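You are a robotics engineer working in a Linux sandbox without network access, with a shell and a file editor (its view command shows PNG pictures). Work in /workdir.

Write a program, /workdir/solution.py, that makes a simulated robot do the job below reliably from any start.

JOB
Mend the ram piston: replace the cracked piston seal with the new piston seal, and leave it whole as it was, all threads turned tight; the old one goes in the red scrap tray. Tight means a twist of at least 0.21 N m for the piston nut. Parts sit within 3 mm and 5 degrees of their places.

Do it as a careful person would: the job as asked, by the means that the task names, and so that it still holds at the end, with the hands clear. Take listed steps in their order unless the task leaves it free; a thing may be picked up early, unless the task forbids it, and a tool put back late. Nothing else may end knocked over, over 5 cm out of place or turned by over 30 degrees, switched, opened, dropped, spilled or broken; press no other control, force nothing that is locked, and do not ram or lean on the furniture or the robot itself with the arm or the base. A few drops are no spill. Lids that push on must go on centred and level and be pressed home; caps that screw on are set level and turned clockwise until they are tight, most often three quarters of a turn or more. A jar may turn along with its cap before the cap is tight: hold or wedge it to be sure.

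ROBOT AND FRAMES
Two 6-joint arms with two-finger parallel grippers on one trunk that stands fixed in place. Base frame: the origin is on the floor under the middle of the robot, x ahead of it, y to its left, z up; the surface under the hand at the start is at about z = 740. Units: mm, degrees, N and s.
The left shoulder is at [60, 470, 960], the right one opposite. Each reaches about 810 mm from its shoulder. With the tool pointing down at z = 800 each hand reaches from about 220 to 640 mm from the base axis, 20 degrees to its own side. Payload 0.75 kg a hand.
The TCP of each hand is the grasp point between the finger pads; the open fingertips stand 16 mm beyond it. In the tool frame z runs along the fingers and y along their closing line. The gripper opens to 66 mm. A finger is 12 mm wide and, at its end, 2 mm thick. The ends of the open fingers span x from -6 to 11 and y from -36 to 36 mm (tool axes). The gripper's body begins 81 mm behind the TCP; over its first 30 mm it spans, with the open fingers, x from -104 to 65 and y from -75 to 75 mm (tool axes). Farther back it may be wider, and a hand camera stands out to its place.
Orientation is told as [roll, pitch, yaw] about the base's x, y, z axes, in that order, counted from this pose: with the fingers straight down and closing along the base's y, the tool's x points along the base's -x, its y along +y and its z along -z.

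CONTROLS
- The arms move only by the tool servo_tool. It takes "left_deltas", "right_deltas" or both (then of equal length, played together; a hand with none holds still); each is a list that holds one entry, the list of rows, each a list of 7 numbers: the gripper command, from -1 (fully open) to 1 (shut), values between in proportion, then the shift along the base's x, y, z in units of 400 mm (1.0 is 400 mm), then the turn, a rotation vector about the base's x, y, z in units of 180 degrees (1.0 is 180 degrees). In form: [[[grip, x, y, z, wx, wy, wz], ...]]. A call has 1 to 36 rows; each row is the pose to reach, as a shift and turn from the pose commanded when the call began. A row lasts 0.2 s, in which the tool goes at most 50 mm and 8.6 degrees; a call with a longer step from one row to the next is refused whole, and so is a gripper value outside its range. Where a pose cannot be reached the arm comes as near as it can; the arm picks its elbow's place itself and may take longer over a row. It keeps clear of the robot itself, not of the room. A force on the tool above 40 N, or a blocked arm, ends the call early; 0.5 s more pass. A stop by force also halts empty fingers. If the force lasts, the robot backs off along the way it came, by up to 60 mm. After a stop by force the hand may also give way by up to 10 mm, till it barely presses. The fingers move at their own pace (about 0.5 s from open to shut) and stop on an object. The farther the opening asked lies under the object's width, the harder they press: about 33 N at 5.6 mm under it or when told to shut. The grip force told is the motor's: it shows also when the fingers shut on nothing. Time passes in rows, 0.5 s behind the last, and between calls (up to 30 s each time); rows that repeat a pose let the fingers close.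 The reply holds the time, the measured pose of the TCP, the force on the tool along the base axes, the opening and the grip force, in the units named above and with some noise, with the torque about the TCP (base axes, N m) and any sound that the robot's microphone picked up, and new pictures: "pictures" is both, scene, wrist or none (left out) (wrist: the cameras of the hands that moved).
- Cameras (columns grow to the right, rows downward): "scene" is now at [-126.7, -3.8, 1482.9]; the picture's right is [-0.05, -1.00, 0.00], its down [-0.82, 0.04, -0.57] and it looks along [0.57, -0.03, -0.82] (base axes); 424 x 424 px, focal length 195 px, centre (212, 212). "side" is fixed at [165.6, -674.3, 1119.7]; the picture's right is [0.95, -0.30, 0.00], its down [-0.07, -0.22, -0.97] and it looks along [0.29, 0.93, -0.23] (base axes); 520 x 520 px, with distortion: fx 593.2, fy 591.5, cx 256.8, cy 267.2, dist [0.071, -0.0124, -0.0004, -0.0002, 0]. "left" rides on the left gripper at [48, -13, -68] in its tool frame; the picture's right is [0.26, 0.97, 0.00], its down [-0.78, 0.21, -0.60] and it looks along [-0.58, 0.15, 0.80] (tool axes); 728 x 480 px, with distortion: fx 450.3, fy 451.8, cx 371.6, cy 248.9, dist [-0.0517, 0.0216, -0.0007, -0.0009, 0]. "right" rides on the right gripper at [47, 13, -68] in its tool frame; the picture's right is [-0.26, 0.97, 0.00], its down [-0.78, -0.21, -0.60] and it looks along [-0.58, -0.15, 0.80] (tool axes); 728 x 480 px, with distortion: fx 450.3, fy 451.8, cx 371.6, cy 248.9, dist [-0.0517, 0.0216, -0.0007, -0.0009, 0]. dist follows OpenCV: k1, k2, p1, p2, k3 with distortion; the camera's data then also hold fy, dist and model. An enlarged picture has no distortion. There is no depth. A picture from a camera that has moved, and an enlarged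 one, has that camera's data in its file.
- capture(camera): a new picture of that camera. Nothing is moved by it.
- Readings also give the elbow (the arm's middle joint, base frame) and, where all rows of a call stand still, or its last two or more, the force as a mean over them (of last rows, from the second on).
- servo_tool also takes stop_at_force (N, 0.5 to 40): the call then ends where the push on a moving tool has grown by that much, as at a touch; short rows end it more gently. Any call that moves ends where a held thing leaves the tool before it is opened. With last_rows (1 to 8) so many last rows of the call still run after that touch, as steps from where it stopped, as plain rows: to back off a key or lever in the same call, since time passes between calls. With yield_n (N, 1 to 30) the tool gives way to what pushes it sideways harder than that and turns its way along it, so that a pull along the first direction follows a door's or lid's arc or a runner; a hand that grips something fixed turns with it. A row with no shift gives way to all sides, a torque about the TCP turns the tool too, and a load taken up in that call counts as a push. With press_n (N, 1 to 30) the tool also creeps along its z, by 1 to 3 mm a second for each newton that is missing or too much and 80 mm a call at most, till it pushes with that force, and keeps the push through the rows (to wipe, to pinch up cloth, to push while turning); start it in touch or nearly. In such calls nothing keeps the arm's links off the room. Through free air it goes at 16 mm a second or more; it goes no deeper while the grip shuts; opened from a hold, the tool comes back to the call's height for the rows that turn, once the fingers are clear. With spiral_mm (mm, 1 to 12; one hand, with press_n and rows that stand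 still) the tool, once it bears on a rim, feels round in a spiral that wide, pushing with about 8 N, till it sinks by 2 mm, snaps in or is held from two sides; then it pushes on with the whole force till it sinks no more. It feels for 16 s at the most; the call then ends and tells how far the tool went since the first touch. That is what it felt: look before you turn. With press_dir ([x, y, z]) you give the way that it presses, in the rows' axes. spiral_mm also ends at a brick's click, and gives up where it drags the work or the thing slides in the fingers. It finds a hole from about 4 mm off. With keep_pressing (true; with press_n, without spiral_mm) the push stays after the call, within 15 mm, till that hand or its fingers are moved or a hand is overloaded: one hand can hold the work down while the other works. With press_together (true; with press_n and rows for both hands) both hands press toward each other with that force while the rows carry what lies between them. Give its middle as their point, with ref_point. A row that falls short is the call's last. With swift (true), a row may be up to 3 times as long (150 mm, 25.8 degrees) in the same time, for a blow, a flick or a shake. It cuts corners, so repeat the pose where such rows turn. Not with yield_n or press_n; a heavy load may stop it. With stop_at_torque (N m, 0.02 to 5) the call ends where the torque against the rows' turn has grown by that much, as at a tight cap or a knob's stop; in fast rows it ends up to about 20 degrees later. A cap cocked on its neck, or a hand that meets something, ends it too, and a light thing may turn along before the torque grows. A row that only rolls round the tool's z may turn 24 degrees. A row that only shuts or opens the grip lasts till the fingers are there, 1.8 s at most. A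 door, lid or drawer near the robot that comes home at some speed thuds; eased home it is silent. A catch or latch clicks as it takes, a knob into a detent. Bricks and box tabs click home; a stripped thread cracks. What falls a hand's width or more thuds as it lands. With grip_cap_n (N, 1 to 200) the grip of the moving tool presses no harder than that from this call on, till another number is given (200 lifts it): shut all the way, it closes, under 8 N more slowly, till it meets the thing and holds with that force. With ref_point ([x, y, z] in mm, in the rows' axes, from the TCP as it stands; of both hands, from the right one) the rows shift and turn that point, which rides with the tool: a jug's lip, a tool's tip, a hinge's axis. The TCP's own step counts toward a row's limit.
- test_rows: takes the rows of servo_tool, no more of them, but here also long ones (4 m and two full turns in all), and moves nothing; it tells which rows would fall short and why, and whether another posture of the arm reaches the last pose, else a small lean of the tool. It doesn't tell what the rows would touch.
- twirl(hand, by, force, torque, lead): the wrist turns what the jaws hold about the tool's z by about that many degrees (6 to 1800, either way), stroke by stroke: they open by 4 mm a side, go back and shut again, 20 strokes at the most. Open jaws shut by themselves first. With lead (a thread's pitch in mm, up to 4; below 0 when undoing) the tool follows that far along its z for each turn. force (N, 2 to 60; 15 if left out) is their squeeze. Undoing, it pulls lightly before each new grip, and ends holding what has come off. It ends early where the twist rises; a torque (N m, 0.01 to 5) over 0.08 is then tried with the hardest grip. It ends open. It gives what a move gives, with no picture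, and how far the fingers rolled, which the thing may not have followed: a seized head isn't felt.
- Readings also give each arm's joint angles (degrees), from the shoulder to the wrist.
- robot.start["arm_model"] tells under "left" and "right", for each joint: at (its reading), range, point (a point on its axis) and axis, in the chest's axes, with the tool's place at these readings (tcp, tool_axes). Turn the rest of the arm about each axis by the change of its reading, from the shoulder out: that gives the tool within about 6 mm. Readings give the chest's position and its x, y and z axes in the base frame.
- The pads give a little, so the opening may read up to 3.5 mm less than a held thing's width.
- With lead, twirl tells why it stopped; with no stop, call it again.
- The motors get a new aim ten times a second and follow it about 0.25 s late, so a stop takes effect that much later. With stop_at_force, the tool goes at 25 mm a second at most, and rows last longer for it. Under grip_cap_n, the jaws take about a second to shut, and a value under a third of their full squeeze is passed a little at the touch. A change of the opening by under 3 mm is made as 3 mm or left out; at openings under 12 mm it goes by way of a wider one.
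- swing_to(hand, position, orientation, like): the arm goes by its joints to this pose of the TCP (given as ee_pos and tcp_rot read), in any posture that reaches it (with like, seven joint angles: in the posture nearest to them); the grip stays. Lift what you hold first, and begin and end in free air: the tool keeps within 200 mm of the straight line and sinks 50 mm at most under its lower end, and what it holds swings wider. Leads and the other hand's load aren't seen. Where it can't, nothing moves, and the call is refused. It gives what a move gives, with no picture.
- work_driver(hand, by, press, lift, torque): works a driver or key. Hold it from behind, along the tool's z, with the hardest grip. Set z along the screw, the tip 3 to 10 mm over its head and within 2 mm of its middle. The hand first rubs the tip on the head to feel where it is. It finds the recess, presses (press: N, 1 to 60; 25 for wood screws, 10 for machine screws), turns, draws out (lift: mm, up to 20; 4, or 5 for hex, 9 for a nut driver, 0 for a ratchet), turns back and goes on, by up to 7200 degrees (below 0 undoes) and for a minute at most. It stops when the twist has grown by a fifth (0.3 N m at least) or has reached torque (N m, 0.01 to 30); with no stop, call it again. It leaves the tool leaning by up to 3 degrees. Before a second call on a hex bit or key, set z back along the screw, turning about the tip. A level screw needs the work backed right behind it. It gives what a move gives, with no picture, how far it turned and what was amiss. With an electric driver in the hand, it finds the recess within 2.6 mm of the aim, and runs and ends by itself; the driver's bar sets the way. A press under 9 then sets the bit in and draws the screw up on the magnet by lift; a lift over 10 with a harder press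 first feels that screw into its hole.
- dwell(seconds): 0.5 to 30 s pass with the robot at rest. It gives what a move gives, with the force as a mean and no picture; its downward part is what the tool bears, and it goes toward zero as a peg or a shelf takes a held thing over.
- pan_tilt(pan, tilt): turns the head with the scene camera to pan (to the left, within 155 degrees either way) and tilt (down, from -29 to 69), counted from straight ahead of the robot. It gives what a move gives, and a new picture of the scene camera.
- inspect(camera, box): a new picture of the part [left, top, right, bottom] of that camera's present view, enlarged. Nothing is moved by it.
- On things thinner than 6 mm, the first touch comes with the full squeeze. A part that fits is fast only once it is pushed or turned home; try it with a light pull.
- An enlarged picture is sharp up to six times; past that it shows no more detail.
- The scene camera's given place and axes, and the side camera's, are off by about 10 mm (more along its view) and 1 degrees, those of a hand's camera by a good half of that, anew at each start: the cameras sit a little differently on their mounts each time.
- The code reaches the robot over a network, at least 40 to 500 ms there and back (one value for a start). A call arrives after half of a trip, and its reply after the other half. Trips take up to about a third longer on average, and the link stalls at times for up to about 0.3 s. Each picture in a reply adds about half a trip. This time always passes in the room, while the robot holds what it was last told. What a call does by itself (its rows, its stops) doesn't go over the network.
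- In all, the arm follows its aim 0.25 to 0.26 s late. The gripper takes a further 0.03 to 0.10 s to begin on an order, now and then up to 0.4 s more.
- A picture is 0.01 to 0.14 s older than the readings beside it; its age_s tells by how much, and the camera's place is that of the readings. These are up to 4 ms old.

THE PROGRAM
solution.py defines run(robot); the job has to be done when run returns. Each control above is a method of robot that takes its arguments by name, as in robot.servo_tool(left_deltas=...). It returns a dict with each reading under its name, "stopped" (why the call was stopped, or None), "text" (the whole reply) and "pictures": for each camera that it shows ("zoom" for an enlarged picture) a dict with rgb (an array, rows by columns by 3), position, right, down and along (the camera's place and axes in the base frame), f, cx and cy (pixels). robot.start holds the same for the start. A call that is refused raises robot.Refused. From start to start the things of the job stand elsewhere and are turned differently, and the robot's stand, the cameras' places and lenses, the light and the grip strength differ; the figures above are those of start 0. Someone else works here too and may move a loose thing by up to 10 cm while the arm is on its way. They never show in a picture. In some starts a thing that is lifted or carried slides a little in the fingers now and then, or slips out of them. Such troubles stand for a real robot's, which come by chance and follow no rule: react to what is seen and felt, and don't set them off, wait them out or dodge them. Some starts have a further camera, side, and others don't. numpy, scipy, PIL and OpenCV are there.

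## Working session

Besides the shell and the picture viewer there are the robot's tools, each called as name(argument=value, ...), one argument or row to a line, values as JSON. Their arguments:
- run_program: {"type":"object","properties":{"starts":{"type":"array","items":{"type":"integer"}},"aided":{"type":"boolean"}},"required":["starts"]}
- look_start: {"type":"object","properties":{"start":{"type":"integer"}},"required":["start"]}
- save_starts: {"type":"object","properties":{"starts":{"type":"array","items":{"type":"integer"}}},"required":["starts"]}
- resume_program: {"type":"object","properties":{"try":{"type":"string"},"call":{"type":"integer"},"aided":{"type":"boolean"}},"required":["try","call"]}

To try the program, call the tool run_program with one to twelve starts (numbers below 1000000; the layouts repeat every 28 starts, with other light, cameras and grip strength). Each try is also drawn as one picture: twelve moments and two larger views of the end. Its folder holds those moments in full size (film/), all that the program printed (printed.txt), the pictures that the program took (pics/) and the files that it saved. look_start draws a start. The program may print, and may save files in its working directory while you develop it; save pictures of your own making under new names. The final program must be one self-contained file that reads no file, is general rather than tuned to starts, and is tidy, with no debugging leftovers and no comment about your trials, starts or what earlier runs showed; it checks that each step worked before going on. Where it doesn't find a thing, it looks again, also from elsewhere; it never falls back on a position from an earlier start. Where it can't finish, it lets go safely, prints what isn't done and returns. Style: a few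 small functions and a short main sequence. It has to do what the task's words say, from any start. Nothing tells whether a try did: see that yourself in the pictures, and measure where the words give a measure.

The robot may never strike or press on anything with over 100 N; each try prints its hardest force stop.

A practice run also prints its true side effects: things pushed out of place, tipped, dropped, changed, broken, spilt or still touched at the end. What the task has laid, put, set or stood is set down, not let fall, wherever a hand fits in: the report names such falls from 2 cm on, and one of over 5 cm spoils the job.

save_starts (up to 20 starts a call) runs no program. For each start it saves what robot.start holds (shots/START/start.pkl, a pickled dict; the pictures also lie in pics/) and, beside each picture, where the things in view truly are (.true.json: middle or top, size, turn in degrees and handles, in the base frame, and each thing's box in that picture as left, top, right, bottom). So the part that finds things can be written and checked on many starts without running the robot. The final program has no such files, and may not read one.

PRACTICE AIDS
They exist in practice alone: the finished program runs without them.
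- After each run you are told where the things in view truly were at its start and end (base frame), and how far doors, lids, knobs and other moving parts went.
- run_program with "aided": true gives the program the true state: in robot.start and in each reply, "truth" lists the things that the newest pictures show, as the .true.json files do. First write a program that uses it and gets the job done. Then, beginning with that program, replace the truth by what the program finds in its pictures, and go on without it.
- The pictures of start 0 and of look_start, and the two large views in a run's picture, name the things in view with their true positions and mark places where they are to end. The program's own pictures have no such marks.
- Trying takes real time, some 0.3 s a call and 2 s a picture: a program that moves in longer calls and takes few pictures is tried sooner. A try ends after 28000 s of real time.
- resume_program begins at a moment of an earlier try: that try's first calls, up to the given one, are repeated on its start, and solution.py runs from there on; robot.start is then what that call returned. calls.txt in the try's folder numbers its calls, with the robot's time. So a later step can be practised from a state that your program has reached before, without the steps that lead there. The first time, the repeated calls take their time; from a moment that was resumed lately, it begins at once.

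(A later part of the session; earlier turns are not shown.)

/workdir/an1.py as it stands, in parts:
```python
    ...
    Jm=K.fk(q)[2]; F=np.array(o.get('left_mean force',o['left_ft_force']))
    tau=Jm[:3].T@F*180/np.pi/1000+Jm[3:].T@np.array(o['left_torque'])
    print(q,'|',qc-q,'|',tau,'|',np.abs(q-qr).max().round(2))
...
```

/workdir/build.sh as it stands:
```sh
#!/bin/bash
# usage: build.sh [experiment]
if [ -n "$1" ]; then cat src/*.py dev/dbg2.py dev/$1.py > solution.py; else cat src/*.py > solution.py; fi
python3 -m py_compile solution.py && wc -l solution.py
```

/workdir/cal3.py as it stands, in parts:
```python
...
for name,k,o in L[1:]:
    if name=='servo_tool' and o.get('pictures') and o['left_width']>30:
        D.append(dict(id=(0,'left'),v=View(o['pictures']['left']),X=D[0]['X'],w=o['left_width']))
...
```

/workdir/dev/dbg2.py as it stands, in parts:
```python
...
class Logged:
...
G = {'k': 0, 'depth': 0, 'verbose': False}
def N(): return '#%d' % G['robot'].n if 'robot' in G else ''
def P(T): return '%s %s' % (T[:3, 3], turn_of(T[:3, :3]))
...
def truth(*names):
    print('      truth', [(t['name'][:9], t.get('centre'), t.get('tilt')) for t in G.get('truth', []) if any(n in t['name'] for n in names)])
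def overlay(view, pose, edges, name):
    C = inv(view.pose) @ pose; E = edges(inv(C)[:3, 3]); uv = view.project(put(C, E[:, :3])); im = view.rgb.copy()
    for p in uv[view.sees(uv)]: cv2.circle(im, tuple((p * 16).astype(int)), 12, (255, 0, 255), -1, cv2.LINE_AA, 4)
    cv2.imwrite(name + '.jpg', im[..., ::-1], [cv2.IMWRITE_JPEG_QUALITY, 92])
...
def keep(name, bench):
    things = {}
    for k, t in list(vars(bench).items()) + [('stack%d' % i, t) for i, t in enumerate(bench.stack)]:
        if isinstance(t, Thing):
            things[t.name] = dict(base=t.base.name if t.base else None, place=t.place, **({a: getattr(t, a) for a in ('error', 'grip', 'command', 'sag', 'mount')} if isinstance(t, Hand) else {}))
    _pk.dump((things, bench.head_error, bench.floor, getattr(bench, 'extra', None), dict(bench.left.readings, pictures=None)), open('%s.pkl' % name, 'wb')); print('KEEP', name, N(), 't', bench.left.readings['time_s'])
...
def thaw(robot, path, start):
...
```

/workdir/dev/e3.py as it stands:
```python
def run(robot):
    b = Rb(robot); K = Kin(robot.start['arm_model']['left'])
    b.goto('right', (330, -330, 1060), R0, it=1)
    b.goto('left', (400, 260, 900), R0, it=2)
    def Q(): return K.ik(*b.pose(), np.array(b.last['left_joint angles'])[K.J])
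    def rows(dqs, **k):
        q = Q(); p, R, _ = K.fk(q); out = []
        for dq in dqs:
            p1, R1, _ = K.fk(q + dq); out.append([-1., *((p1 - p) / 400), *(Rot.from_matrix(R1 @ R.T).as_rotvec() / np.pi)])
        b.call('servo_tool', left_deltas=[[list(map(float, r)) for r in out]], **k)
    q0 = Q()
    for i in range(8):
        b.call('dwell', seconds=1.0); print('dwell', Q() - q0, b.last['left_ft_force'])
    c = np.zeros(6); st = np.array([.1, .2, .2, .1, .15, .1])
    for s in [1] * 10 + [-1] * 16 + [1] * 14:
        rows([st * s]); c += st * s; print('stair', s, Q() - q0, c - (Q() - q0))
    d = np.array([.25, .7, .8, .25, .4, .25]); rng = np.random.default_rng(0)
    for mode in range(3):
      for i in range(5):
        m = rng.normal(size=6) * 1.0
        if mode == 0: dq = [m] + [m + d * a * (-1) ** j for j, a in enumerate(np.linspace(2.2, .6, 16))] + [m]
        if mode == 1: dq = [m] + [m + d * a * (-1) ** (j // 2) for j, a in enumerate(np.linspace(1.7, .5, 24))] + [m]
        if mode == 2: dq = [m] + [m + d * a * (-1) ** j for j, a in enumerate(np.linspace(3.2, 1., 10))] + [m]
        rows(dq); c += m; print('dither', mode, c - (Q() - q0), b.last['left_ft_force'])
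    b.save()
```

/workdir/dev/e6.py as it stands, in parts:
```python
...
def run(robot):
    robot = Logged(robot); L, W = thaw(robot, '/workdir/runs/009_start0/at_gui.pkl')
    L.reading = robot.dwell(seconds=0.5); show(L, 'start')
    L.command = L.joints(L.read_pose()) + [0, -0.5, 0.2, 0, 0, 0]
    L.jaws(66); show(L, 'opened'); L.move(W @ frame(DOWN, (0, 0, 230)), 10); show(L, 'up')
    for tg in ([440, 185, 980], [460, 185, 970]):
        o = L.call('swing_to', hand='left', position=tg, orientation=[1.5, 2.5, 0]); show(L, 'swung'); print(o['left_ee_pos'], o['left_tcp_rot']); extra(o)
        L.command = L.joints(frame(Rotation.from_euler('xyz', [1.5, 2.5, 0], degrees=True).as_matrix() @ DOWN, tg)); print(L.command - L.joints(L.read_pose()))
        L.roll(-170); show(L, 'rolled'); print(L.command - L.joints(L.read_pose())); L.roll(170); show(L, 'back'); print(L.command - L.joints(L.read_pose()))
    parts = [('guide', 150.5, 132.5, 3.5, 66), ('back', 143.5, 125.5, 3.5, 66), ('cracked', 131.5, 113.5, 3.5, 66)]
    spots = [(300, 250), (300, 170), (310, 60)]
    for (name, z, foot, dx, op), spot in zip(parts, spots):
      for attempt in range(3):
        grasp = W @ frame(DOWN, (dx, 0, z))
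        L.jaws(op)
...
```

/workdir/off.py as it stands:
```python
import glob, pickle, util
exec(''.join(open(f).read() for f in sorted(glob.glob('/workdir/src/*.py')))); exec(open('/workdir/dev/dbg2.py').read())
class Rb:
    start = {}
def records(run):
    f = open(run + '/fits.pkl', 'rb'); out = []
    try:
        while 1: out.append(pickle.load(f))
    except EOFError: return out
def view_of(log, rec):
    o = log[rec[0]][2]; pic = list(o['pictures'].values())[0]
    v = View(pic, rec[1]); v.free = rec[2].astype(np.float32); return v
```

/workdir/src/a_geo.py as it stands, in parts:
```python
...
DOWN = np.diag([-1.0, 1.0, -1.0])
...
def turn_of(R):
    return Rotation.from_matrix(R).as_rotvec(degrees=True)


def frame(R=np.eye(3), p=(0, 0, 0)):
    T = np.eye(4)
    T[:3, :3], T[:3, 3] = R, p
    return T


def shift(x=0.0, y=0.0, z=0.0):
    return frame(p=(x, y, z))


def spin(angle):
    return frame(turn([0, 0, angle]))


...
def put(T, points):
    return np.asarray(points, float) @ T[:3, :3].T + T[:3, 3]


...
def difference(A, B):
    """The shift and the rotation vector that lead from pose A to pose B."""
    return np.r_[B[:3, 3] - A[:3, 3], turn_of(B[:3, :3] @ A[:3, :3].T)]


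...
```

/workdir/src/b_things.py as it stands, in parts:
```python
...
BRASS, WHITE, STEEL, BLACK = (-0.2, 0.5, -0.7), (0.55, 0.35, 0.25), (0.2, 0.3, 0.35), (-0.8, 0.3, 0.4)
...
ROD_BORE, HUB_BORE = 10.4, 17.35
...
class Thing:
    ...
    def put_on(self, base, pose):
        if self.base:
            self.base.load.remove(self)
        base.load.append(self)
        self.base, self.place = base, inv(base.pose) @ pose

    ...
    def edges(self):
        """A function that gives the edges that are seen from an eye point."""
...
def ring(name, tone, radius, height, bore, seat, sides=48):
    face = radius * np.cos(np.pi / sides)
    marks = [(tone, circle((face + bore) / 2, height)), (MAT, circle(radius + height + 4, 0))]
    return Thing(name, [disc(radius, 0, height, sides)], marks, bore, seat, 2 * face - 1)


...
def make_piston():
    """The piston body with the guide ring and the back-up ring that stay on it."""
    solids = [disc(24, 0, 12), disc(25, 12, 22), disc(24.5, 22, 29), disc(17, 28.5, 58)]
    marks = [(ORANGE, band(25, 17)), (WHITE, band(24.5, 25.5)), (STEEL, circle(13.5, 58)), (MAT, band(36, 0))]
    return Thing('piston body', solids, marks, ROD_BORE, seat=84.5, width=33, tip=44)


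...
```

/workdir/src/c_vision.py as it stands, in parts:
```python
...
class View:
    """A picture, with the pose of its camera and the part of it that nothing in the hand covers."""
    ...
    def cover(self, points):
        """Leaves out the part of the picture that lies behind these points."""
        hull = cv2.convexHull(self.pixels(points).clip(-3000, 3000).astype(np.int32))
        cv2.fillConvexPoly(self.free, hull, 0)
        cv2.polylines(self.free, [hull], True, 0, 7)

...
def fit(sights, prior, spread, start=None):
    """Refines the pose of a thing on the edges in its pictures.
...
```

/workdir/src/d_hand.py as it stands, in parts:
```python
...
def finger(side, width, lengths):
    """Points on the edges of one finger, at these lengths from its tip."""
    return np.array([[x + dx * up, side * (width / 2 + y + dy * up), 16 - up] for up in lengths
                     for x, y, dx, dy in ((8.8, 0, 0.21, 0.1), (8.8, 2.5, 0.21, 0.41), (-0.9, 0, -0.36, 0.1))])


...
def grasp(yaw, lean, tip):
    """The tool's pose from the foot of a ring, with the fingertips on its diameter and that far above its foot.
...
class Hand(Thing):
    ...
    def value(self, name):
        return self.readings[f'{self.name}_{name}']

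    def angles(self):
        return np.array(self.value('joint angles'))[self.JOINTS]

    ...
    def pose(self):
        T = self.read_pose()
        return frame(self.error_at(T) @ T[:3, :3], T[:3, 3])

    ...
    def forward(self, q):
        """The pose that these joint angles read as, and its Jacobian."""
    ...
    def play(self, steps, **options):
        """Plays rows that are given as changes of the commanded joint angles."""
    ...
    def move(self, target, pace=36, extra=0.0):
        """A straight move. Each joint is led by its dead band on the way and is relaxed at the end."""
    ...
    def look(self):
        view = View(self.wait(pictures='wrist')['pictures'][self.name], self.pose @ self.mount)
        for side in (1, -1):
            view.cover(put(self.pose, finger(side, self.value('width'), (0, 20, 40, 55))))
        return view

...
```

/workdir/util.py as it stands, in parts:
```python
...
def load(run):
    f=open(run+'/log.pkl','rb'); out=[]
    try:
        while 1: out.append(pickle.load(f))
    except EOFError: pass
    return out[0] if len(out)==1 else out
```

View /workdir/pics/v21.png

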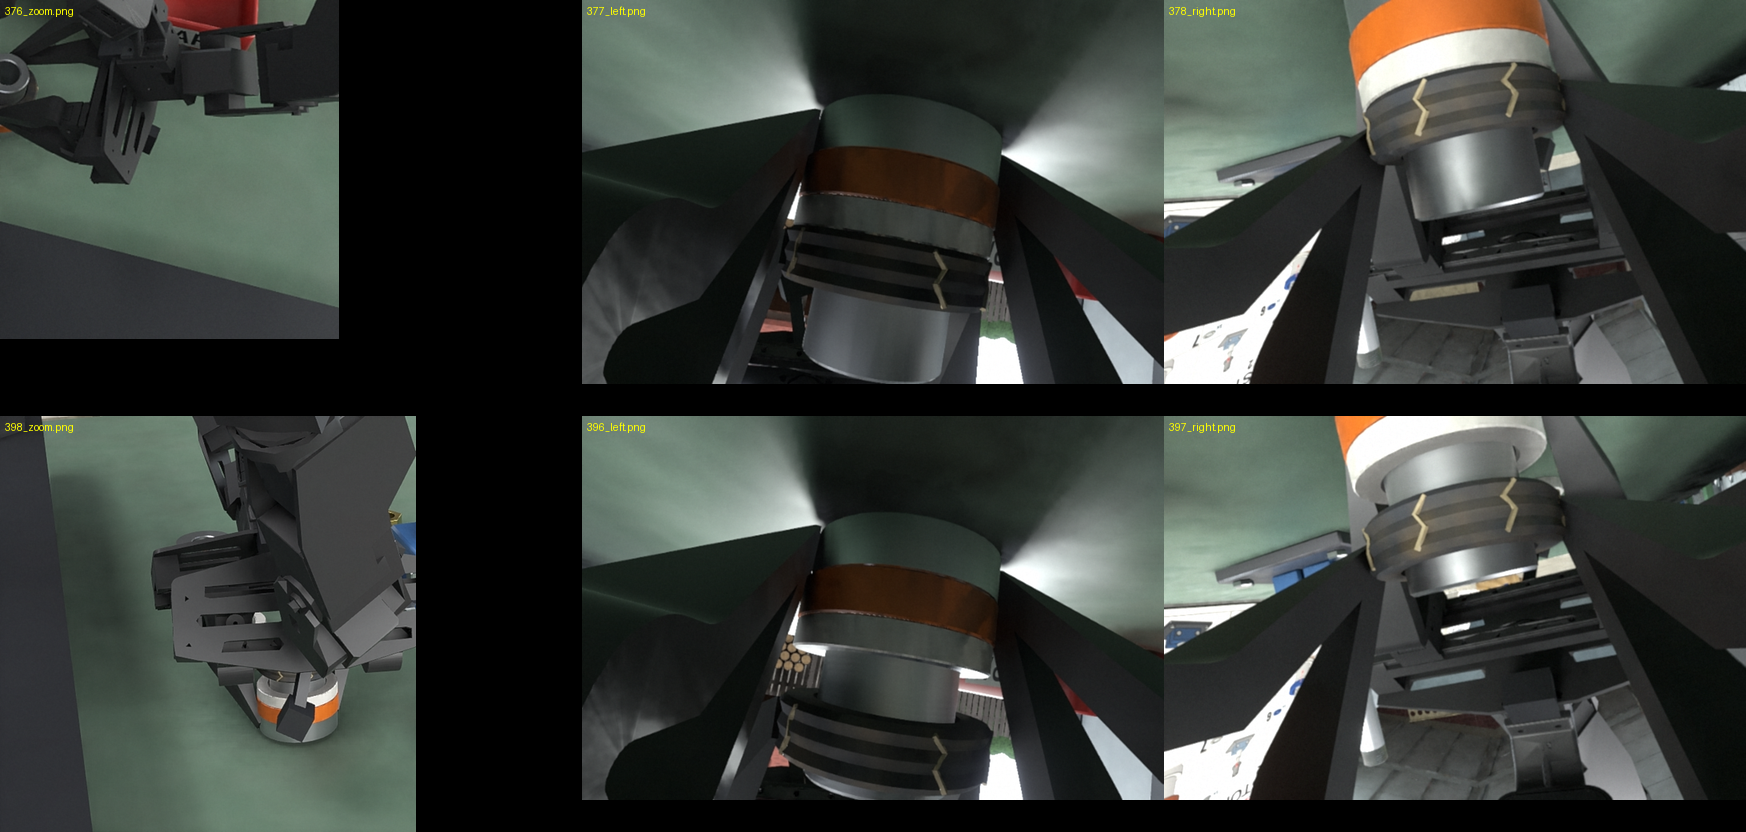

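```bash
cd /workdir && cat util.py && cat > an3.py <<'E'
exec(open('off.py').read())
log = util.load('runs/021_start0')
def rp(o, s):
    R = Rotation.from_euler('xyz', o[s+'_tcp_rot'], degrees=True).as_matrix(); return frame(R @ DOWN, o[s+'_ee_pos'])
o0 = log[30][2]
for i in range(30, 52):
    o = log[i][2]
    print(i, 'L', difference(rp(o0,'left'), rp(o,'left')), o['left_ft_force'], o['left_torque'], o['left_width'], '| R', difference(rp(o0,'right'), rp(o,'right')), o['right_ft_force'], o['right_torque'])
print(o0['left_joint angles'], o0['right_joint angles'])
b = thaw(Rb, 'runs/021_start0/gripped.pkl', 0)
pist = make_piston(); seal = ring('s', BLACK, 25.5, 12, HUB_BORE, 0)
for side, (i0, i1) in (('left', (32, 50)), ('right', (33, 51))):
    h = getattr(b, side)
    for i in (i0, i1):
        o = log[i][2]; h.readings.update(o)
        v = View(o['pictures'][side], h.pose @ h.mount)
        for s in (1, -1): v.cover(put(h.pose, finger(s, h.value('width'), (0, 20, 40, 55))))
        g = h.pose @ inv(grasp(-90, 45, 3)) if side == 'left' else h.pose @ inv(spin(90) @ shift(2.5) @ grasp(0, 53, 30))
        dz = 0 if i < 40 else 11
        gp = g @ shift(z=-dz if side == 'right' else 0); gs = gp @ shift(z=29 + dz)
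        pist.load = []; seal.base = None; pist.place = gp; seal.put_on(pist, gs)
        # piston with the seal as a screen
        pe = pist.edges()
        def pe2(eye, pe=pe):
            e = pe(eye); return e[(e[:, 2] < 29 + dz - 0.3) | (e[:, 2] > 41 + dz)]
        q, pp = fit([(v, pe2)], gp, [5,5,5,4,4,4]); q, pp = fit([(v, pe2)], pp, [5,5,5,4,4,4])
        q2, sp = fit([(v, seal.edges())], pp @ shift(z=29+dz), [3,3,3,3,3,3])
        print(side, i, 'piston q%.2f' % q, P(pp), ' seal q%.2f' % q2, 'rel', P(inv(pp) @ sp), ' hand in piston frame', (inv(pp) @ h.pose)[:3,3], turn_of((inv(pp) @ h.pose)[:3,:3] @ inv(grasp(-90,45,3) if side=='left' else grasp(90,53,30))[:3,:3]))
        overlay(v, pp, pe2, 'pics/o_%s%d' % (side, i))
E
python3 an3.py
```

```text
import pickle
def load(run):
    f=open(run+'/log.pkl','rb'); out=[]
    try:
        while 1: out.append(pickle.load(f))
    except EOFError: pass
    return out[0] if len(out)==1 else out
30 L [0. 0. 0. 0. 0. 0.] [0.2, 2.7, 18.3] [0.0, 0.08, -0.15] 48.0 | R [0. 0. 0. 0. 0. 0.] [-0.2, -0.7, -0.2] [0.17, -0.13, 0.01]Traceback (most recent call last):
  File "/workdir/an3.py", line 8, in <module>
    print(i, 'L', difference(rp(o0,'left'), rp(o,'left')), o['left_ft_force'], o['left_torque'], o['left_width'], '| R', difference(rp(o0,'right'), rp(o,'right')), o['right_ft_force'], o['right_torque'])
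                                            ~~^^^^^^^^^^
  File "/workdir/an3.py", line 4, in rp
    R = Rotation.from_euler('xyz', o[s+'_tcp_rot'], degrees=True).as_matrix(); return frame(R @ DOWN, o[s+'_ee_pos'])
                                   ~^^^^^^^^^^^^^^
KeyError: 'left_tcp_rot'
```

```bash
cd /workdir && sed -i "s/^    o = log\[i\]\[2\]\$/    o = log[i][2]\n    if 'left_tcp_rot' not in o: continue/" an3.py && python3 an3.py
```

```text
30 L [0. 0. 0. 0. 0. 0.] [0.2, 2.7, 18.3] [0.0, 0.08, -0.15] 48.0 | R [0. 0. 0. 0. 0. 0.] [-0.2, -0.7, -0.2] [0.17, -0.13, 0.01]
32 L [0. 0. 0. 0. 0. 0.] [-0.5, 3.5, 18.8] [0.03, 0.05, -0.19] 48.0 | R [ 0.1  0.   0.   0.  -0.1 -0.1] [-0.1, -0.4, 0.3] [0.14, -0.04, -0.01]
33 L [0. 0. 0. 0. 0. 0.] [-0.4, 2.6, 18.3] [0.06, 0.05, -0.14] 48.0 | R [ 0.1  0.   0.   0.  -0.1  0. ] [-0.4, -0.1, -0.5] [0.13, -0.03, 0.03]
34 L [-0.1 -0.1  0.1  0.   0.   0. ] [-1.1, 2.7, 20.7] [0.13, -0.06, -0.06] 48.0 | R [ 0.1 -0.3  0.2 -0.4  0.2 -0.3] [2.4, 5.0, -5.5] [0.18, -0.24, -0.02]
35 L [-0.1 -0.1  0.1  0.   0.   0. ] [-1.0, 2.9, 18.9] [0.1, -0.13, 0.03] 48.0 | R [-0.1  0.   0.3 -0.3  0.2 -0.6] [3.1, 6.2, -11.0] [-0.02, -0.03, -0.1]
36 L [-0.2 -0.3  0.1 -0.  -0.  -0.1] [-1.4, 1.7, 17.8] [0.03, -0.17, -0.05] 48.0 | R [-0.3 -0.5  0.5 -0.4  0.3 -0.4] [3.5, 5.2, -10.4] [-0.11, -0.18, -0.08]
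37 L [-0.2 -0.3  0.1  0.   0.   0. ] [0.0, 2.3, 17.8] [-0.08, 0.01, -0.07] 48.0 | R [-0.2 -0.6  0.9 -0.3 -0.  -0.2] [2.5, 3.2, -12.7] [-0.35, -0.07, -0.13]
38 L [-0.3 -0.4  0.1  0.   0.   0. ] [0.0, 1.8, 18.6] [0.1, -0.18, 0.02] 48.0 | R [-0.4 -0.6  1.2 -0.2  0.2 -0.5] [4.3, 6.9, -16.9] [-0.09, -0.09, -0.03]
39 L [-0.3 -0.4  0.1  0.   0.   0. ] [-0.9, 3.1, 18.7] [-0.14, 0.04, -0.16] 48.0 | R [-0.4 -0.8  1.9 -0.1  0.3 -0.3] [4.3, 2.6, -17.1] [-0.42, -0.04, -0.15]
40 L [-0.4 -0.5  0.1  0.   0.   0. ] [-0.8, 3.1, 17.4] [-0.03, -0.07, -0.02] 48.0 | R [-0.5 -0.5  3.1  0.1  0.5 -0.4] [2.4, 1.7, -19.1] [-0.14, -0.1, -0.09]
41 L [-0.4 -0.5  0.1  0.   0.   0. ] [-0.6, 3.2, 18.4] [-0.06, -0.08, -0.01] 48.0 | R [-0.4 -0.4  3.6  0.1  0.6 -0.4] [2.3, 2.0, -22.5] [-0.24, -0.09, -0.08]
42 L [-0.3 -0.4  0.1  0.   0.   0. ] [-1.2, 3.4, 19.2] [-0.03, -0.07, 0.03] 48.0 | R [ 0.3  0.6  5.2  0.5  0.5 -0.4] [3.3, 2.8, -22.8] [-0.4, -0.05, -0.14]
43 L [-0.3 -0.4  0.1  0.   0.   0. ] [-1.3, 2.6, 19.0] [-0.04, -0.16, 0.01] 48.0 | R [ 0.2  0.6  5.7  0.5  0.9 -0.5] [5.3, 4.2, -26.3] [-0.14, -0.11, 0.03]
44 L [-0.3 -0.4  0.1  0.   0.   0. ] [-1.7, 2.3, 18.6] [-0.08, -0.14, 0.08] 48.0 | R [ 0.1  0.5  6.6  0.8  1.  -0.4] [3.8, 3.5, -25.6] [-0.32, -0.13, -0.18]
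45 L [-0.1 -0.3  0.1  0.   0.   0. ] [-1.5, 3.0, 18.3] [-0.14, -0.07, 0.05] 47.8 | R [ 0.6  1.3  8.1  1.   1.  -0.5] [5.4, 3.6, -27.4] [-0.3, 0.02, -0.19]
46 L [ 0.2 -0.1  0.1  0.   0.   0. ] [-3.1, 2.5, 18.1] [-0.06, -0.19, 0.07] 47.8 | R [ 1.   1.8  8.9  1.2  0.9 -0.5] [4.5, 4.8, -27.6] [-0.22, -0.04, -0.16]
47 L [ 0.4  0.   0.1  0.  -0.   0.1] [-1.4, 3.2, 18.7] [-0.14, -0.06, -0.01] 47.8 | R [ 1.4  2.1  9.5  1.3  0.9 -0.7] [5.7, 4.3, -28.4] [-0.39, 0.02, -0.09]
48 L [ 0.7  0.   0.3  0.  -0.   0.1] [-1.3, 2.5, 18.0] [-0.11, -0.09, 0.02] 47.8 | R [ 1.4  2.1 10.   1.4  1.1 -0.7] [4.7, 4.7, -29.0] [-0.36, -0.14, -0.18]
49 L [ 0.8  0.1  0.3  0.  -0.   0.1] [-1.0, 3.9, 18.7] [-0.11, -0.02, 0.01] 47.8 | R [ 1.5  2.2 10.4  1.4  1.2 -0.7] [5.9, 3.4, -30.6] [-0.05, 0.02, 0.04]
50 L [ 0.8  0.1  0.3  0.  -0.   0.1] [-1.8, 3.7, 19.1] [-0.12, -0.12, -0.05] 47.8 | R [ 1.5  2.3 10.6  1.4  1.2 -0.8] [5.7, 2.6, -30.2] [-0.14, -0.01, 0.05]
51 L [ 0.8  0.1  0.3  0.  -0.   0.1] [-0.9, 3.5, 18.8] [-0.15, -0.06, 0.0] 47.8 | R [ 1.5  2.3 10.8  1.4  1.2 -0.7] [6.0, 3.4, -29.9] [-0.12, -0.01, 0.06]
[49.7, 40.1, 0.0, 107.2, 103.3, 30.2, -134.1] [54.2, 38.6, 0.0, 109.9, 117.2, 30.9, -145.9]
left 32 piston q0.75 [317.4   5.3 747.5] [-0.2  0.   0.1]  seal q0.81 rel [ 0.5 -4.  28.8] [-0.4 -0.1 -0. ]  hand in piston frame [-0.   9.7 18.5] [0.1 0.  0.1]
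left 50 piston q0.58 [318.8   3.3 747.1] [-0.3  0.4 -0.3]  seal q0.50 rel [ 0.7  1.8 40.5] [-2.1 -2.2  0. ]  hand in piston frame [-0.8 11.8 19.3] [ 0.1 -0.4  0.5]
right 33 piston q0.82 [290.5  12.8 733.3] [-0.  -0.1  0.8]  seal q0.90 rel [-0.1  3.  28.5] [ 0.4  0.2 -0. ]  hand in piston frame [-0.4 -7.7 46.9] [ 0.2 -0.1 -0.3]
right 51 piston q0.46 [290.8  11.8 734.1] [-2.   0.1  0. ]  seal q0.54 rel [-0.8  1.4 39.2] [1.4 1.6 0. ]  hand in piston frame [ 0.7 -6.4 56.9] [ 3.6  1.  -0.3]
```

```bash
cd /workdir && cat > dev/x3.py <<'E'

def pull(hand, rise, limit, step, rock, anchored=True):
    line, idle, short = hand.pose, hand.value('ft_force')[2], 0.0
    for _ in range(30):
        left, spare = line[2, 3] + rise - hand.pose[2, 3], limit - (idle - hand.value('ft_force')[2])
        if left < 0.5 or spare < 0:
            break
        jacobian = hand.forward(hand.angles())[1]
        forcing, moving = hand.COMPLIANCE * jacobian[2], np.linalg.solve(jacobian, np.eye(6)[2])
        target = shift(z=rise - left + min(step, left + 1, max(spare / 1.5, 2))) @ line
        hand.move(target, max(2, step / 3), short * (forcing / (jacobian[2] @ forcing) - moving))
        if rock:
            hand.play(np.outer([1, 1, -1, -1, 0], [0, 0, 0, 0, 0, rock]))
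        short = target[2, 3] - hand.pose[2, 3]
        print('      ', N(), difference(line, hand.pose), hand.value('ft_force'), hand.value('torque'), hand.value('width'), 'L', G['b'].left.value('ee_pos'), G['b'].left.value('ft_force'))
    return left

def run(robot):
    robot = Logged(robot); b = G['b'] = thaw(robot, '/workdir/runs/021_start0/gripped.pkl', 0)
    try: pull(b.right, 38, 32, 5, ROCK)
    finally:
        b.left.look(); b.right.look(); truth('body', 'cracked'); keep('drawn', b)
ROCK = 0
E
./build.sh x3; sed -n 318,326p runs/021_start0/calls.txt | cut -c1-150
```

```text
987 solution.py
318 549.2 s servo_tool
319 550.1 s servo_tool
320 552.0 s servo_tool
321 553.5 s servo_tool
322 555.0 s servo_tool
323 555.2 s inspect
324 556.2 s servo_tool
325 557.2 s servo_tool
326 559.2 s servo_tool
```

resume_program(
  try="021_start0",
  call=322,
  aided=true,
)

```text
start 0: the program crashed; ended at 583 s after 16 calls; force stops 0; side effects: rp piston is still touched; rp guide0 is still touched; rp worn is still touched; picture: runs/022_start0/film.png
truly, at the start (base frame, mm): piston body middle [460.0, 180.0, 854.0], turned -90.0 degrees; guide ring middle [460.0, 180.0, 842.0], turned -90.0 degrees; back-up ring middle [460.0, 180.0, 850.0], turned -90.0 degrees; new piston seal middle [544.0, 334.0, 746.0], turned -79.0 degrees; back-up ring middle [460.0, 180.0, 869.0], turned -90.0 degrees; guide ring middle [460.0, 180.0, 878.0], turned -90.0 degrees; piston end plate middle [460.0, 180.0, 888.0], turned -90.0 degrees; thrust washer middle [460.0, 180.0, 898.0], turned -90.0 degrees; piston nut middle [460.0, 180.0, 909.0], turned -90.0 degrees; cracked piston seal middle [460.0, 180.0, 860.0], turned -90.0 degrees; scrap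 top [460.0, -105.0, 744.0], turned -90.0 degrees; red scrap tray middle [460.0, -105.0, 757.0], turned -90.0 degrees
truly, at the end (base frame, mm): piston body middle [309.0, 9.0, 769.0], turned -87.0 degrees; guide ring middle [309.0, 8.0, 758.0], turned -87.0 degrees; back-up ring middle [309.0, 8.0, 766.0], turned -87.0 degrees; new piston seal middle [544.0, 334.0, 746.0], turned -79.0 degrees; back-up ring middle [295.0, 162.0, 743.0], turned -88.0 degrees; guide ring middle [296.0, 244.0, 745.0], turned -88.0 degrees; piston end plate middle [299.0, 323.0, 746.0], turned -96.0 degrees; thrust washer middle [378.0, 326.0, 744.0], turned -92.0 degrees; piston nut middle [459.0, 327.0, 747.0], turned -150.0 degrees; cracked piston seal middle [309.0, 10.0, 782.0], turned -87.0 degrees; scrap top [460.0, -105.0, 744.0], turned -90.0 degrees; red scrap tray middle [460.0, -105.0, 757.0], turned -90.0 degrees
317.4, 14.9, 766.1] [-1.3, 1.7, 18.3]
       #4 [ 0.1 -0.4  1.1  0.  -0.  -0. ] [-0.4, 0.6, -11.8] [-0.27, -0.06, -0.16] 49.2 L [317.4, 14.9, 766.1] [-1.7, 3.5, 18.8]
       #5 [ 0.1 -0.3  1.3 -0.   0.1 -0.1] [1.0, -0.4, -12.4] [-0.35, -0.04, -0.16] 49.2 L [317.4, 14.9, 766.1] [-0.6, 3.4, 19.4]
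       #6 [ 0.  -0.2  2.2  0.2  0.1 -0.1] [0.6, -1.6, -14.2] [-0.35, -0.04, -0.13] 49.2 L [317.4, 14.9, 766.1] [-1.1, 2.7, 18.2]
       #7 [0.  0.3 3.2 0.2 0.1 0.2] [2.1, -0.1, -18.3] [-0.29, -0.03, -0.13] 49.2 L [317.3, 14.9, 766.1] [-1.2, 3.4, 18.4]
       #8 [0.2 0.4 3.6 0.2 0.1 0.2] [1.2, -0.8, -20.7] [-0.18, 0.0, -0.11] 49.2 L [317.4, 14.9, 766.1] [-1.1, 2.7, 18.8]
       #9 [ 0.6  1.   4.2  0.2  0.3 -0. ] [1.0, -1.4, -21.7] [-0.08, 0.06, -0.03] 49.2 L [317.5, 15.0, 766.1] [-1.2, 3.3, 18.8]
       #10 [ 0.7  1.3  4.9  0.3  0.1 -0.1] [5.3, 5.3, -24.7] [0.0, 0.09, 0.11] 49.2 L [317.6, 15.0, 766.1] [-1.7, 3.1, 18.2]
       #11 [ 0.8  1.4  5.1  0.2 -0.2 -0.1] [6.2, 4.5, -25.9] [-0.05, 0.0, 0.07] 49.2 L [317.6, 15.0, 766.1] [-1.7, 3.4, 18.0]
       #12 [ 0.7  1.4  5.4  0.3 -0.  -0.1] [7.7, 9.3, -30.4] [-0.31, -0.02, -0.27] 49.2 L [317.6, 15.0, 766.1] [-1.0, 3.4, 17.8]
       #13 [0.6 1.2 5.8 0.2 0.2 0. ] [8.2, 9.1, -31.1] [-0.28, 0.01, -0.09] 49.2 L [317.6, 15.0, 766.1] [-0.9, 2.6, 18.8]
   !! #14 stopped in row 5 (right hand): the arm was blocked; the commanded pose is now the measured one []
      truth [('piston bo', [309.0, 9.0, 769.0], 1), ('cracked p', [309.0, 10.0, 782.0], 1)]
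KEEP drawn #16 t 583.0
Traceback (most recent call last):
  File "solution.py", line 984, in run
    try: pull(b.right, 38, 32, 5, ROCK)
         ~~~~^^^^^^^^^^^^^^^^^^^^^^^^^^
  File "solution.py", line 975, in pull
    hand.move(target, max(2, step / 3), short * (forcing / (jacobian[2] @ forcing) - moving))
    ~~~~~~~~~^^^^^^^^^^^^^^^^^^^^^^^^^^^^^^^^^^^^^^^^^^^^^^^^^^^^^^^^^^^^^^^^^^^^^^^^^^^^^^^^
  File "solution.py", line 935, in g
    r = f(self, *a, **k)
  File "solution.py", line 523, in move
    self.play([*led, led[-1], led[-1], path[-1]])
    ~~~~~~~~~^^^^^^^^^^^^^^^^^^^^^^^^^^^^^^^^^^^^
  File "solution.py", line 505, in play
    raise Mishap(stop)
<run_path>.Mishap: stopped in row 5 (right hand): the arm was blocked; the commanded pose is now the measured one
```

```bash
cd /workdir && cat runs/022_start0/printed.txt | head -20; python3 - <<'E'
import cv2, numpy as np
a=cv2.imread('runs/021_start0/pics/378_right.png'); b=cv2.imread('runs/021_start0/pics/397_right.png')
c=cv2.imread('runs/021_start0/pics/377_left.png'); d=cv2.imread('runs/021_start0/pics/396_left.png')
g=lambda im:(255*(im/255.)**0.5).astype(np.uint8)
cv2.imwrite('pics/v22.png', np.vstack([np.hstack([g(a),g(b)]),np.hstack([g(c),g(d)])]))
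E
```

```text
       #1 [ 0.2 -0.6  0.1 -0.4 -0.  -0.2] [4.1, 5.4, -6.2] [-0.15, -0.01, 0.07] 49.2 L [317.4, 15.0, 766.1] [-1.0, 2.6, 18.9]
       #2 [ 0.  -0.7  0.3 -0.1 -0.  -0.3] [3.8, 5.1, -7.7] [-0.13, -0.16, -0.07] 49.2 L [317.4, 15.0, 766.1] [-0.9, 1.7, 19.1]
       #3 [ 0.  -1.   0.5 -0.2 -0.   0. ] [0.8, 0.3, -7.9] [-0.16, -0.02, -0.18] 49.2 L [317.4, 14.9, 766.1] [-1.3, 1.7, 18.3]
       #4 [ 0.1 -0.4  1.1  0.  -0.  -0. ] [-0.4, 0.6, -11.8] [-0.27, -0.06, -0.16] 49.2 L [317.4, 14.9, 766.1] [-1.7, 3.5, 18.8]
       #5 [ 0.1 -0.3  1.3 -0.   0.1 -0.1] [1.0, -0.4, -12.4] [-0.35, -0.04, -0.16] 49.2 L [317.4, 14.9, 766.1] [-0.6, 3.4, 19.4]
       #6 [ 0.  -0.2  2.2  0.2  0.1 -0.1] [0.6, -1.6, -14.2] [-0.35, -0.04, -0.13] 49.2 L [317.4, 14.9, 766.1] [-1.1, 2.7, 18.2]
       #7 [0.  0.3 3.2 0.2 0.1 0.2] [2.1, -0.1, -18.3] [-0.29, -0.03, -0.13] 49.2 L [317.3, 14.9, 766.1] [-1.2, 3.4, 18.4]
       #8 [0.2 0.4 3.6 0.2 0.1 0.2] [1.2, -0.8, -20.7] [-0.18, 0.0, -0.11] 49.2 L [317.4, 14.9, 766.1] [-1.1, 2.7, 18.8]
       #9 [ 0.6  1.   4.2  0.2  0.3 -0. ] [1.0, -1.4, -21.7] [-0.08, 0.06, -0.03] 49.2 L [317.5, 15.0, 766.1] [-1.2, 3.3, 18.8]
       #10 [ 0.7  1.3  4.9  0.3  0.1 -0.1] [5.3, 5.3, -24.7] [0.0, 0.09, 0.11] 49.2 L [317.6, 15.0, 766.1] [-1.7, 3.1, 18.2]
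       #11 [ 0.8  1.4  5.1  0.2 -0.2 -0.1] [6.2, 4.5, -25.9] [-0.05, 0.0, 0.07] 49.2 L [317.6, 15.0, 766.1] [-1.7, 3.4, 18.0]
       #12 [ 0.7  1.4  5.4  0.3 -0.  -0.1] [7.7, 9.3, -30.4] [-0.31, -0.02, -0.27] 49.2 L [317.6, 15.0, 766.1] [-1.0, 3.4, 17.8]
       #13 [0.6 1.2 5.8 0.2 0.2 0. ] [8.2, 9.1, -31.1] [-0.28, 0.01, -0.09] 49.2 L [317.6, 15.0, 766.1] [-0.9, 2.6, 18.8]
   !! #14 stopped in row 5 (right hand): the arm was blocked; the commanded pose is now the measured one []
      truth [('piston bo', [309.0, 9.0, 769.0], 1), ('cracked p', [309.0, 10.0, 782.0], 1)]
KEEP drawn #16 t 583.0
Traceback (most recent call last):
```

View /workdir/pics/v22.png

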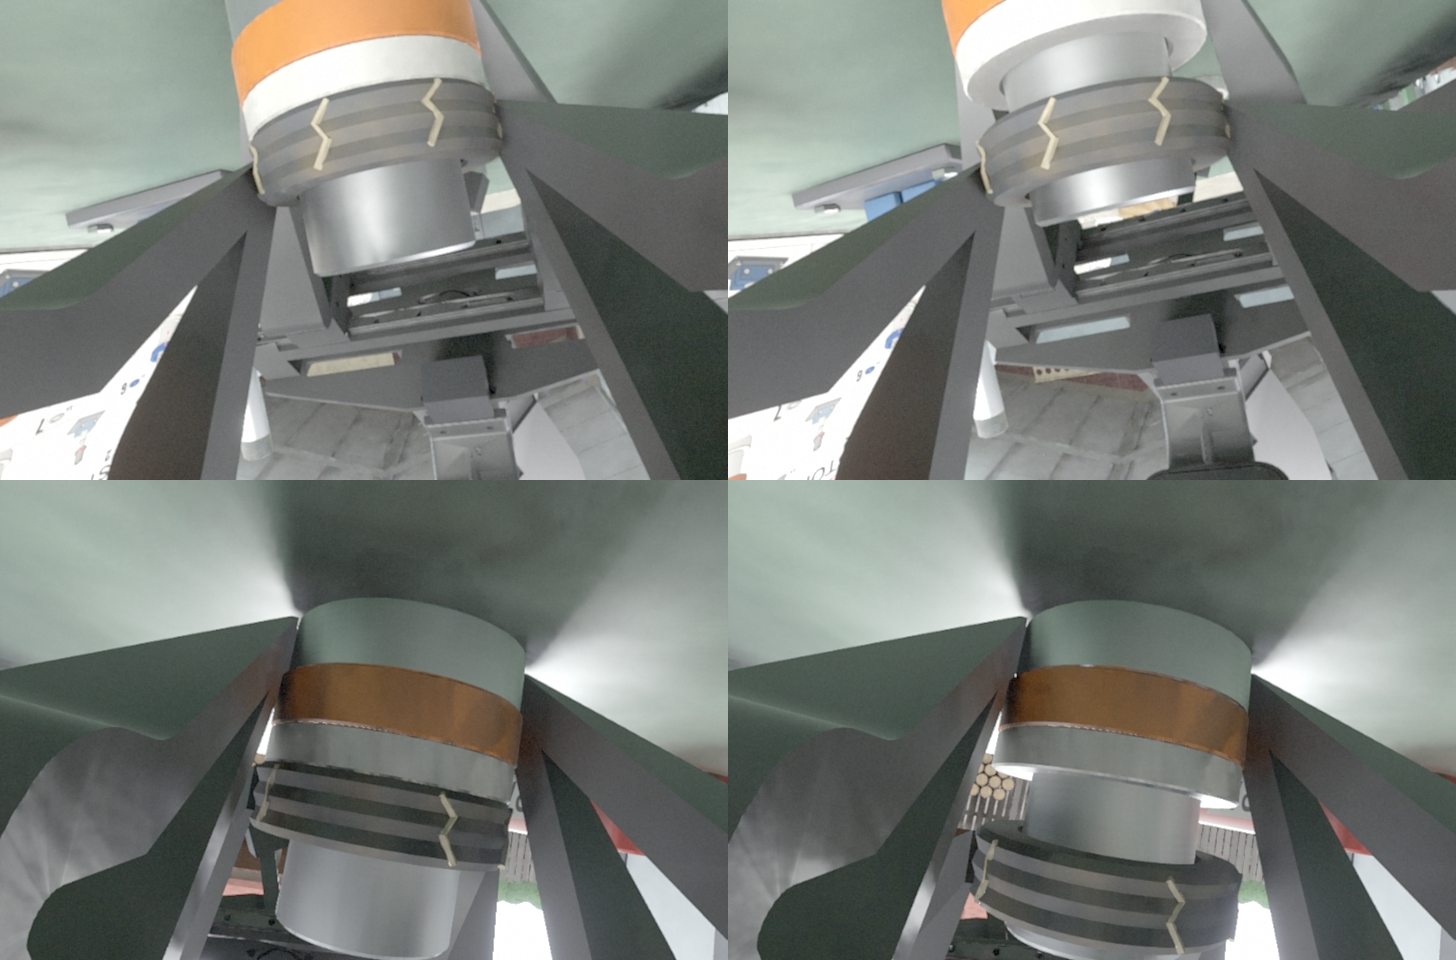

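```bash
cd /workdir && python3 - <<'E'
s=open('dev/x3.py').read()
s=s.replace("target = shift(z=rise - left + min(step, left + 1, max(spare / 1.5, 2))) @ line","up = min(step, left + 1, max(spare / 1.5, 2))\n        target = shift(z=rise - left + up) @ line if anchored else shift(z=up) @ hand.pose")
s=s.replace("pull(b.right, 38, 32, 5, ROCK)","pull(b.right, 38, 28, 5, ROCK, False)").replace("ROCK = 0","ROCK = 5")
open('dev/x3.py','w').write(s)
E
./build.sh x3
```

```text
988 solution.py
```

resume_program(
  try="021_start0",
  call=322,
  aided=true,
)

```text
start 0: the program ran to its end; ended at 594 s after 22 calls; force stops 0; side effects: rp piston is still touched; rp guide0 is still touched; rp worn is still touched; picture: runs/023_start0/film.png
truly, at the start (base frame, mm): piston body middle [460.0, 180.0, 854.0], turned -90.0 degrees; guide ring middle [460.0, 180.0, 842.0], turned -90.0 degrees; back-up ring middle [460.0, 180.0, 850.0], turned -90.0 degrees; new piston seal middle [544.0, 334.0, 746.0], turned -79.0 degrees; back-up ring middle [460.0, 180.0, 869.0], turned -90.0 degrees; guide ring middle [460.0, 180.0, 878.0], turned -90.0 degrees; piston end plate middle [460.0, 180.0, 888.0], turned -90.0 degrees; thrust washer middle [460.0, 180.0, 898.0], turned -90.0 degrees; piston nut middle [460.0, 180.0, 909.0], turned -90.0 degrees; cracked piston seal middle [460.0, 180.0, 860.0], turned -90.0 degrees; scrap top [460.0, -105.0, 744.0], turned -90.0 degrees; red scrap tray middle [460.0, -105.0, 757.0], turned -90.0 degrees
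truly, at the end (base frame, mm): piston body middle [309.0, 8.0, 769.0], turned -90.0 degrees; guide ring middle [309.0, 8.0, 758.0], turned -87.0 degrees; back-up ring middle [309.0, 8.0, 766.0], turned -87.0 degrees; new piston seal middle [544.0, 334.0, 746.0], turned -79.0 degrees; back-up ring middle [295.0, 162.0, 743.0], turned -88.0 degrees; guide ring middle [296.0, 244.0, 745.0], turned -88.0 degrees; piston end plate middle [299.0, 323.0, 746.0], turned -96.0 degrees; thrust washer middle [378.0, 326.0, 744.0], turned -92.0 degrees; piston nut middle [459.0, 327.0, 747.0], turned -150.0 degrees; cracked piston seal middle [309.0, 18.0, 829.0], turned -87.0 degrees; scrap top [460.0, -105.0, 744.0], turned -90.0 degrees; red scrap tray middle [460.0, -105.0, 757.0], turned -90.0 degrees
       #2 [ 0.1 -0.8  1.4 -0.3 -0.6  0.3] [1.8, 3.4, -5.0] [-0.07, -0.21, 0.21] 49.2 L [317.4, 15.0, 766.0] [-0.7, 3.0, 19.0]
       #4 [-0.1 -1.2  1.9 -0.4 -0.1 -0.2] [2.3, 1.3, -6.0] [0.03, -0.16, 0.11] 49.2 L [317.4, 15.0, 766.0] [-1.0, 3.2, 19.2]
       #6 [ 0.3 -1.   3.5 -0.2 -0.6  0.3] [1.0, 1.0, -9.6] [-0.17, -0.2, 0.13] 49.2 L [317.4, 15.0, 766.1] [-0.6, 2.2, 19.2]
       #8 [ 0.4 -0.5  5.9  0.1 -0.2  0.1] [2.8, 3.3, -11.2] [0.04, -0.13, 0.18] 49.2 L [317.4, 14.9, 766.1] [-0.9, 1.9, 18.6]
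       #10 [ 0.5 -0.1  8.4  0.  -0.2 -0. ] [2.9, 2.7, -11.4] [-0.1, -0.22, 0.16] 49.2 L [317.4, 14.9, 766.1] [-0.7, 2.2, 18.8]
       #12 [ 0.4 -0.2 11.3  0.2 -0.2  0.2] [3.4, 2.9, -13.9] [-0.23, -0.21, 0.08] 49.2 L [317.4, 14.9, 766.1] [-1.7, 2.7, 19.1]
       #14 [ 0.4 -0.3 15.9  0.4  0.2 -0.1] [2.6, 1.3, -13.1] [-0.06, -0.13, 0.11] 49.2 L [317.4, 14.8, 766.1] [-1.1, 2.4, 18.7]
       #16 [ 0.7  0.  20.1  0.5  0.3 -0.2] [2.5, 1.4, -14.1] [-0.05, -0.16, 0.1] 49.2 L [317.4, 14.8, 766.1] [-1.9, 1.5, 18.3]
       #18 [ 1.4  0.3 26.   0.7 -0.1  0.1] [1.2, -1.8, -11.4] [-0.17, -0.03, -0.03] 49.2 L [317.5, 14.9, 766.1] [-1.1, 3.3, 18.0]
       #20 [ 0.5  9.1 52.   3.4 -0.8  0.3] [-0.3, 0.8, -0.8] [-0.12, -0.13, 0.04] 49.2 L [317.5, 14.9, 766.0] [-1.3, 2.4, 17.9]
      truth [('piston bo', [309.0, 8.0, 769.0], 1), ('cracked p', [309.0, 18.0, 829.0], 4)]
KEEP drawn #22 t 593.4
```

```bash
cd /workdir && cat runs/023_start0/printed.txt | head -40
```

```text
       #2 [ 0.1 -0.8  1.4 -0.3 -0.6  0.3] [1.8, 3.4, -5.0] [-0.07, -0.21, 0.21] 49.2 L [317.4, 15.0, 766.0] [-0.7, 3.0, 19.0]
       #4 [-0.1 -1.2  1.9 -0.4 -0.1 -0.2] [2.3, 1.3, -6.0] [0.03, -0.16, 0.11] 49.2 L [317.4, 15.0, 766.0] [-1.0, 3.2, 19.2]
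       #6 [ 0.3 -1.   3.5 -0.2 -0.6  0.3] [1.0, 1.0, -9.6] [-0.17, -0.2, 0.13] 49.2 L [317.4, 15.0, 766.1] [-0.6, 2.2, 19.2]
       #8 [ 0.4 -0.5  5.9  0.1 -0.2  0.1] [2.8, 3.3, -11.2] [0.04, -0.13, 0.18] 49.2 L [317.4, 14.9, 766.1] [-0.9, 1.9, 18.6]
       #10 [ 0.5 -0.1  8.4  0.  -0.2 -0. ] [2.9, 2.7, -11.4] [-0.1, -0.22, 0.16] 49.2 L [317.4, 14.9, 766.1] [-0.7, 2.2, 18.8]
       #12 [ 0.4 -0.2 11.3  0.2 -0.2  0.2] [3.4, 2.9, -13.9] [-0.23, -0.21, 0.08] 49.2 L [317.4, 14.9, 766.1] [-1.7, 2.7, 19.1]
       #14 [ 0.4 -0.3 15.9  0.4  0.2 -0.1] [2.6, 1.3, -13.1] [-0.06, -0.13, 0.11] 49.2 L [317.4, 14.8, 766.1] [-1.1, 2.4, 18.7]
       #16 [ 0.7  0.  20.1  0.5  0.3 -0.2] [2.5, 1.4, -14.1] [-0.05, -0.16, 0.1] 49.2 L [317.4, 14.8, 766.1] [-1.9, 1.5, 18.3]
       #18 [ 1.4  0.3 26.   0.7 -0.1  0.1] [1.2, -1.8, -11.4] [-0.17, -0.03, -0.03] 49.2 L [317.5, 14.9, 766.1] [-1.1, 3.3, 18.0]
       #20 [ 0.5  9.1 52.   3.4 -0.8  0.3] [-0.3, 0.8, -0.8] [-0.12, -0.13, 0.04] 49.2 L [317.5, 14.9, 766.0] [-1.3, 2.4, 17.9]
      truth [('piston bo', [309.0, 8.0, 769.0], 1), ('cracked p', [309.0, 18.0, 829.0], 4)]
KEEP drawn #22 t 593.4
```

```bash
cd /workdir && ls -la dev; grep -ln "stop_at_torque" runs/*/solution.py; ls runs
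```

```text
total 100
drwxr-xr-x 2 agent agent  4096 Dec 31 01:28 .
drwxr-xr-x 9 agent agent  4096 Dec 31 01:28 ..
-rw-r--r-- 1 agent agent  1673 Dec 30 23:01 base.py
-rw-r--r-- 1 agent agent  1812 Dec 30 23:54 dbg.py
-rw-r--r-- 1 agent agent  4551 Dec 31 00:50 dbg2.py
-rw-r--r-- 1 agent agent  1161 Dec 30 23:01 e1.py
-rw-r--r-- 1 agent agent   827 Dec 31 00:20 e10.py
-rw-r--r-- 1 agent agent  1148 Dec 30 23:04 e2.py
-rw-r--r-- 1 agent agent  1474 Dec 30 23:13 e3.py
-rw-r--r-- 1 agent agent  3466 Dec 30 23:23 e4.py
-rw-r--r-- 1 agent agent  2220 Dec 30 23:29 e5.py
-rw-r--r-- 1 agent agent  2854 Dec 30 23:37 e6.py
-rw-r--r-- 1 agent agent  3036 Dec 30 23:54 e7.py
-rw-r--r-- 1 agent agent  1008 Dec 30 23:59 e8.py
-rw-r--r-- 1 agent agent  1010 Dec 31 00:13 e9.py
-rw-r--r-- 1 agent agent  1112 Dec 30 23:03 kin.py
-rw-r--r-- 1 agent agent 15107 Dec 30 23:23 lib1.py
-rw-r--r-- 1 agent agent  3803 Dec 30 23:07 vis.py
-rw-r--r-- 1 agent agent  1189 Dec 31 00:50 x1.py
-rw-r--r-- 1 agent agent   304 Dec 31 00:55 x2.py
-rw-r--r-- 1 agent agent  1300 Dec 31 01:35 x3.py
runs/018_start0/solution.py
runs/019_start0/solution.py
runs/020_start0/solution.py
runs/021_start0/solution.py
runs/022_start0/solution.py
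runs/023_start0/solution.py
002_start1
004_start0
005_start0
006_start0
007_start0
008_start0
009_start0
010_start0
011_start0
012_start0
013_start0
014_start0
015_start0
016_start0
017_start0
018_start0
019_start0
020_start0
021_start0
022_start0
023_start0
```

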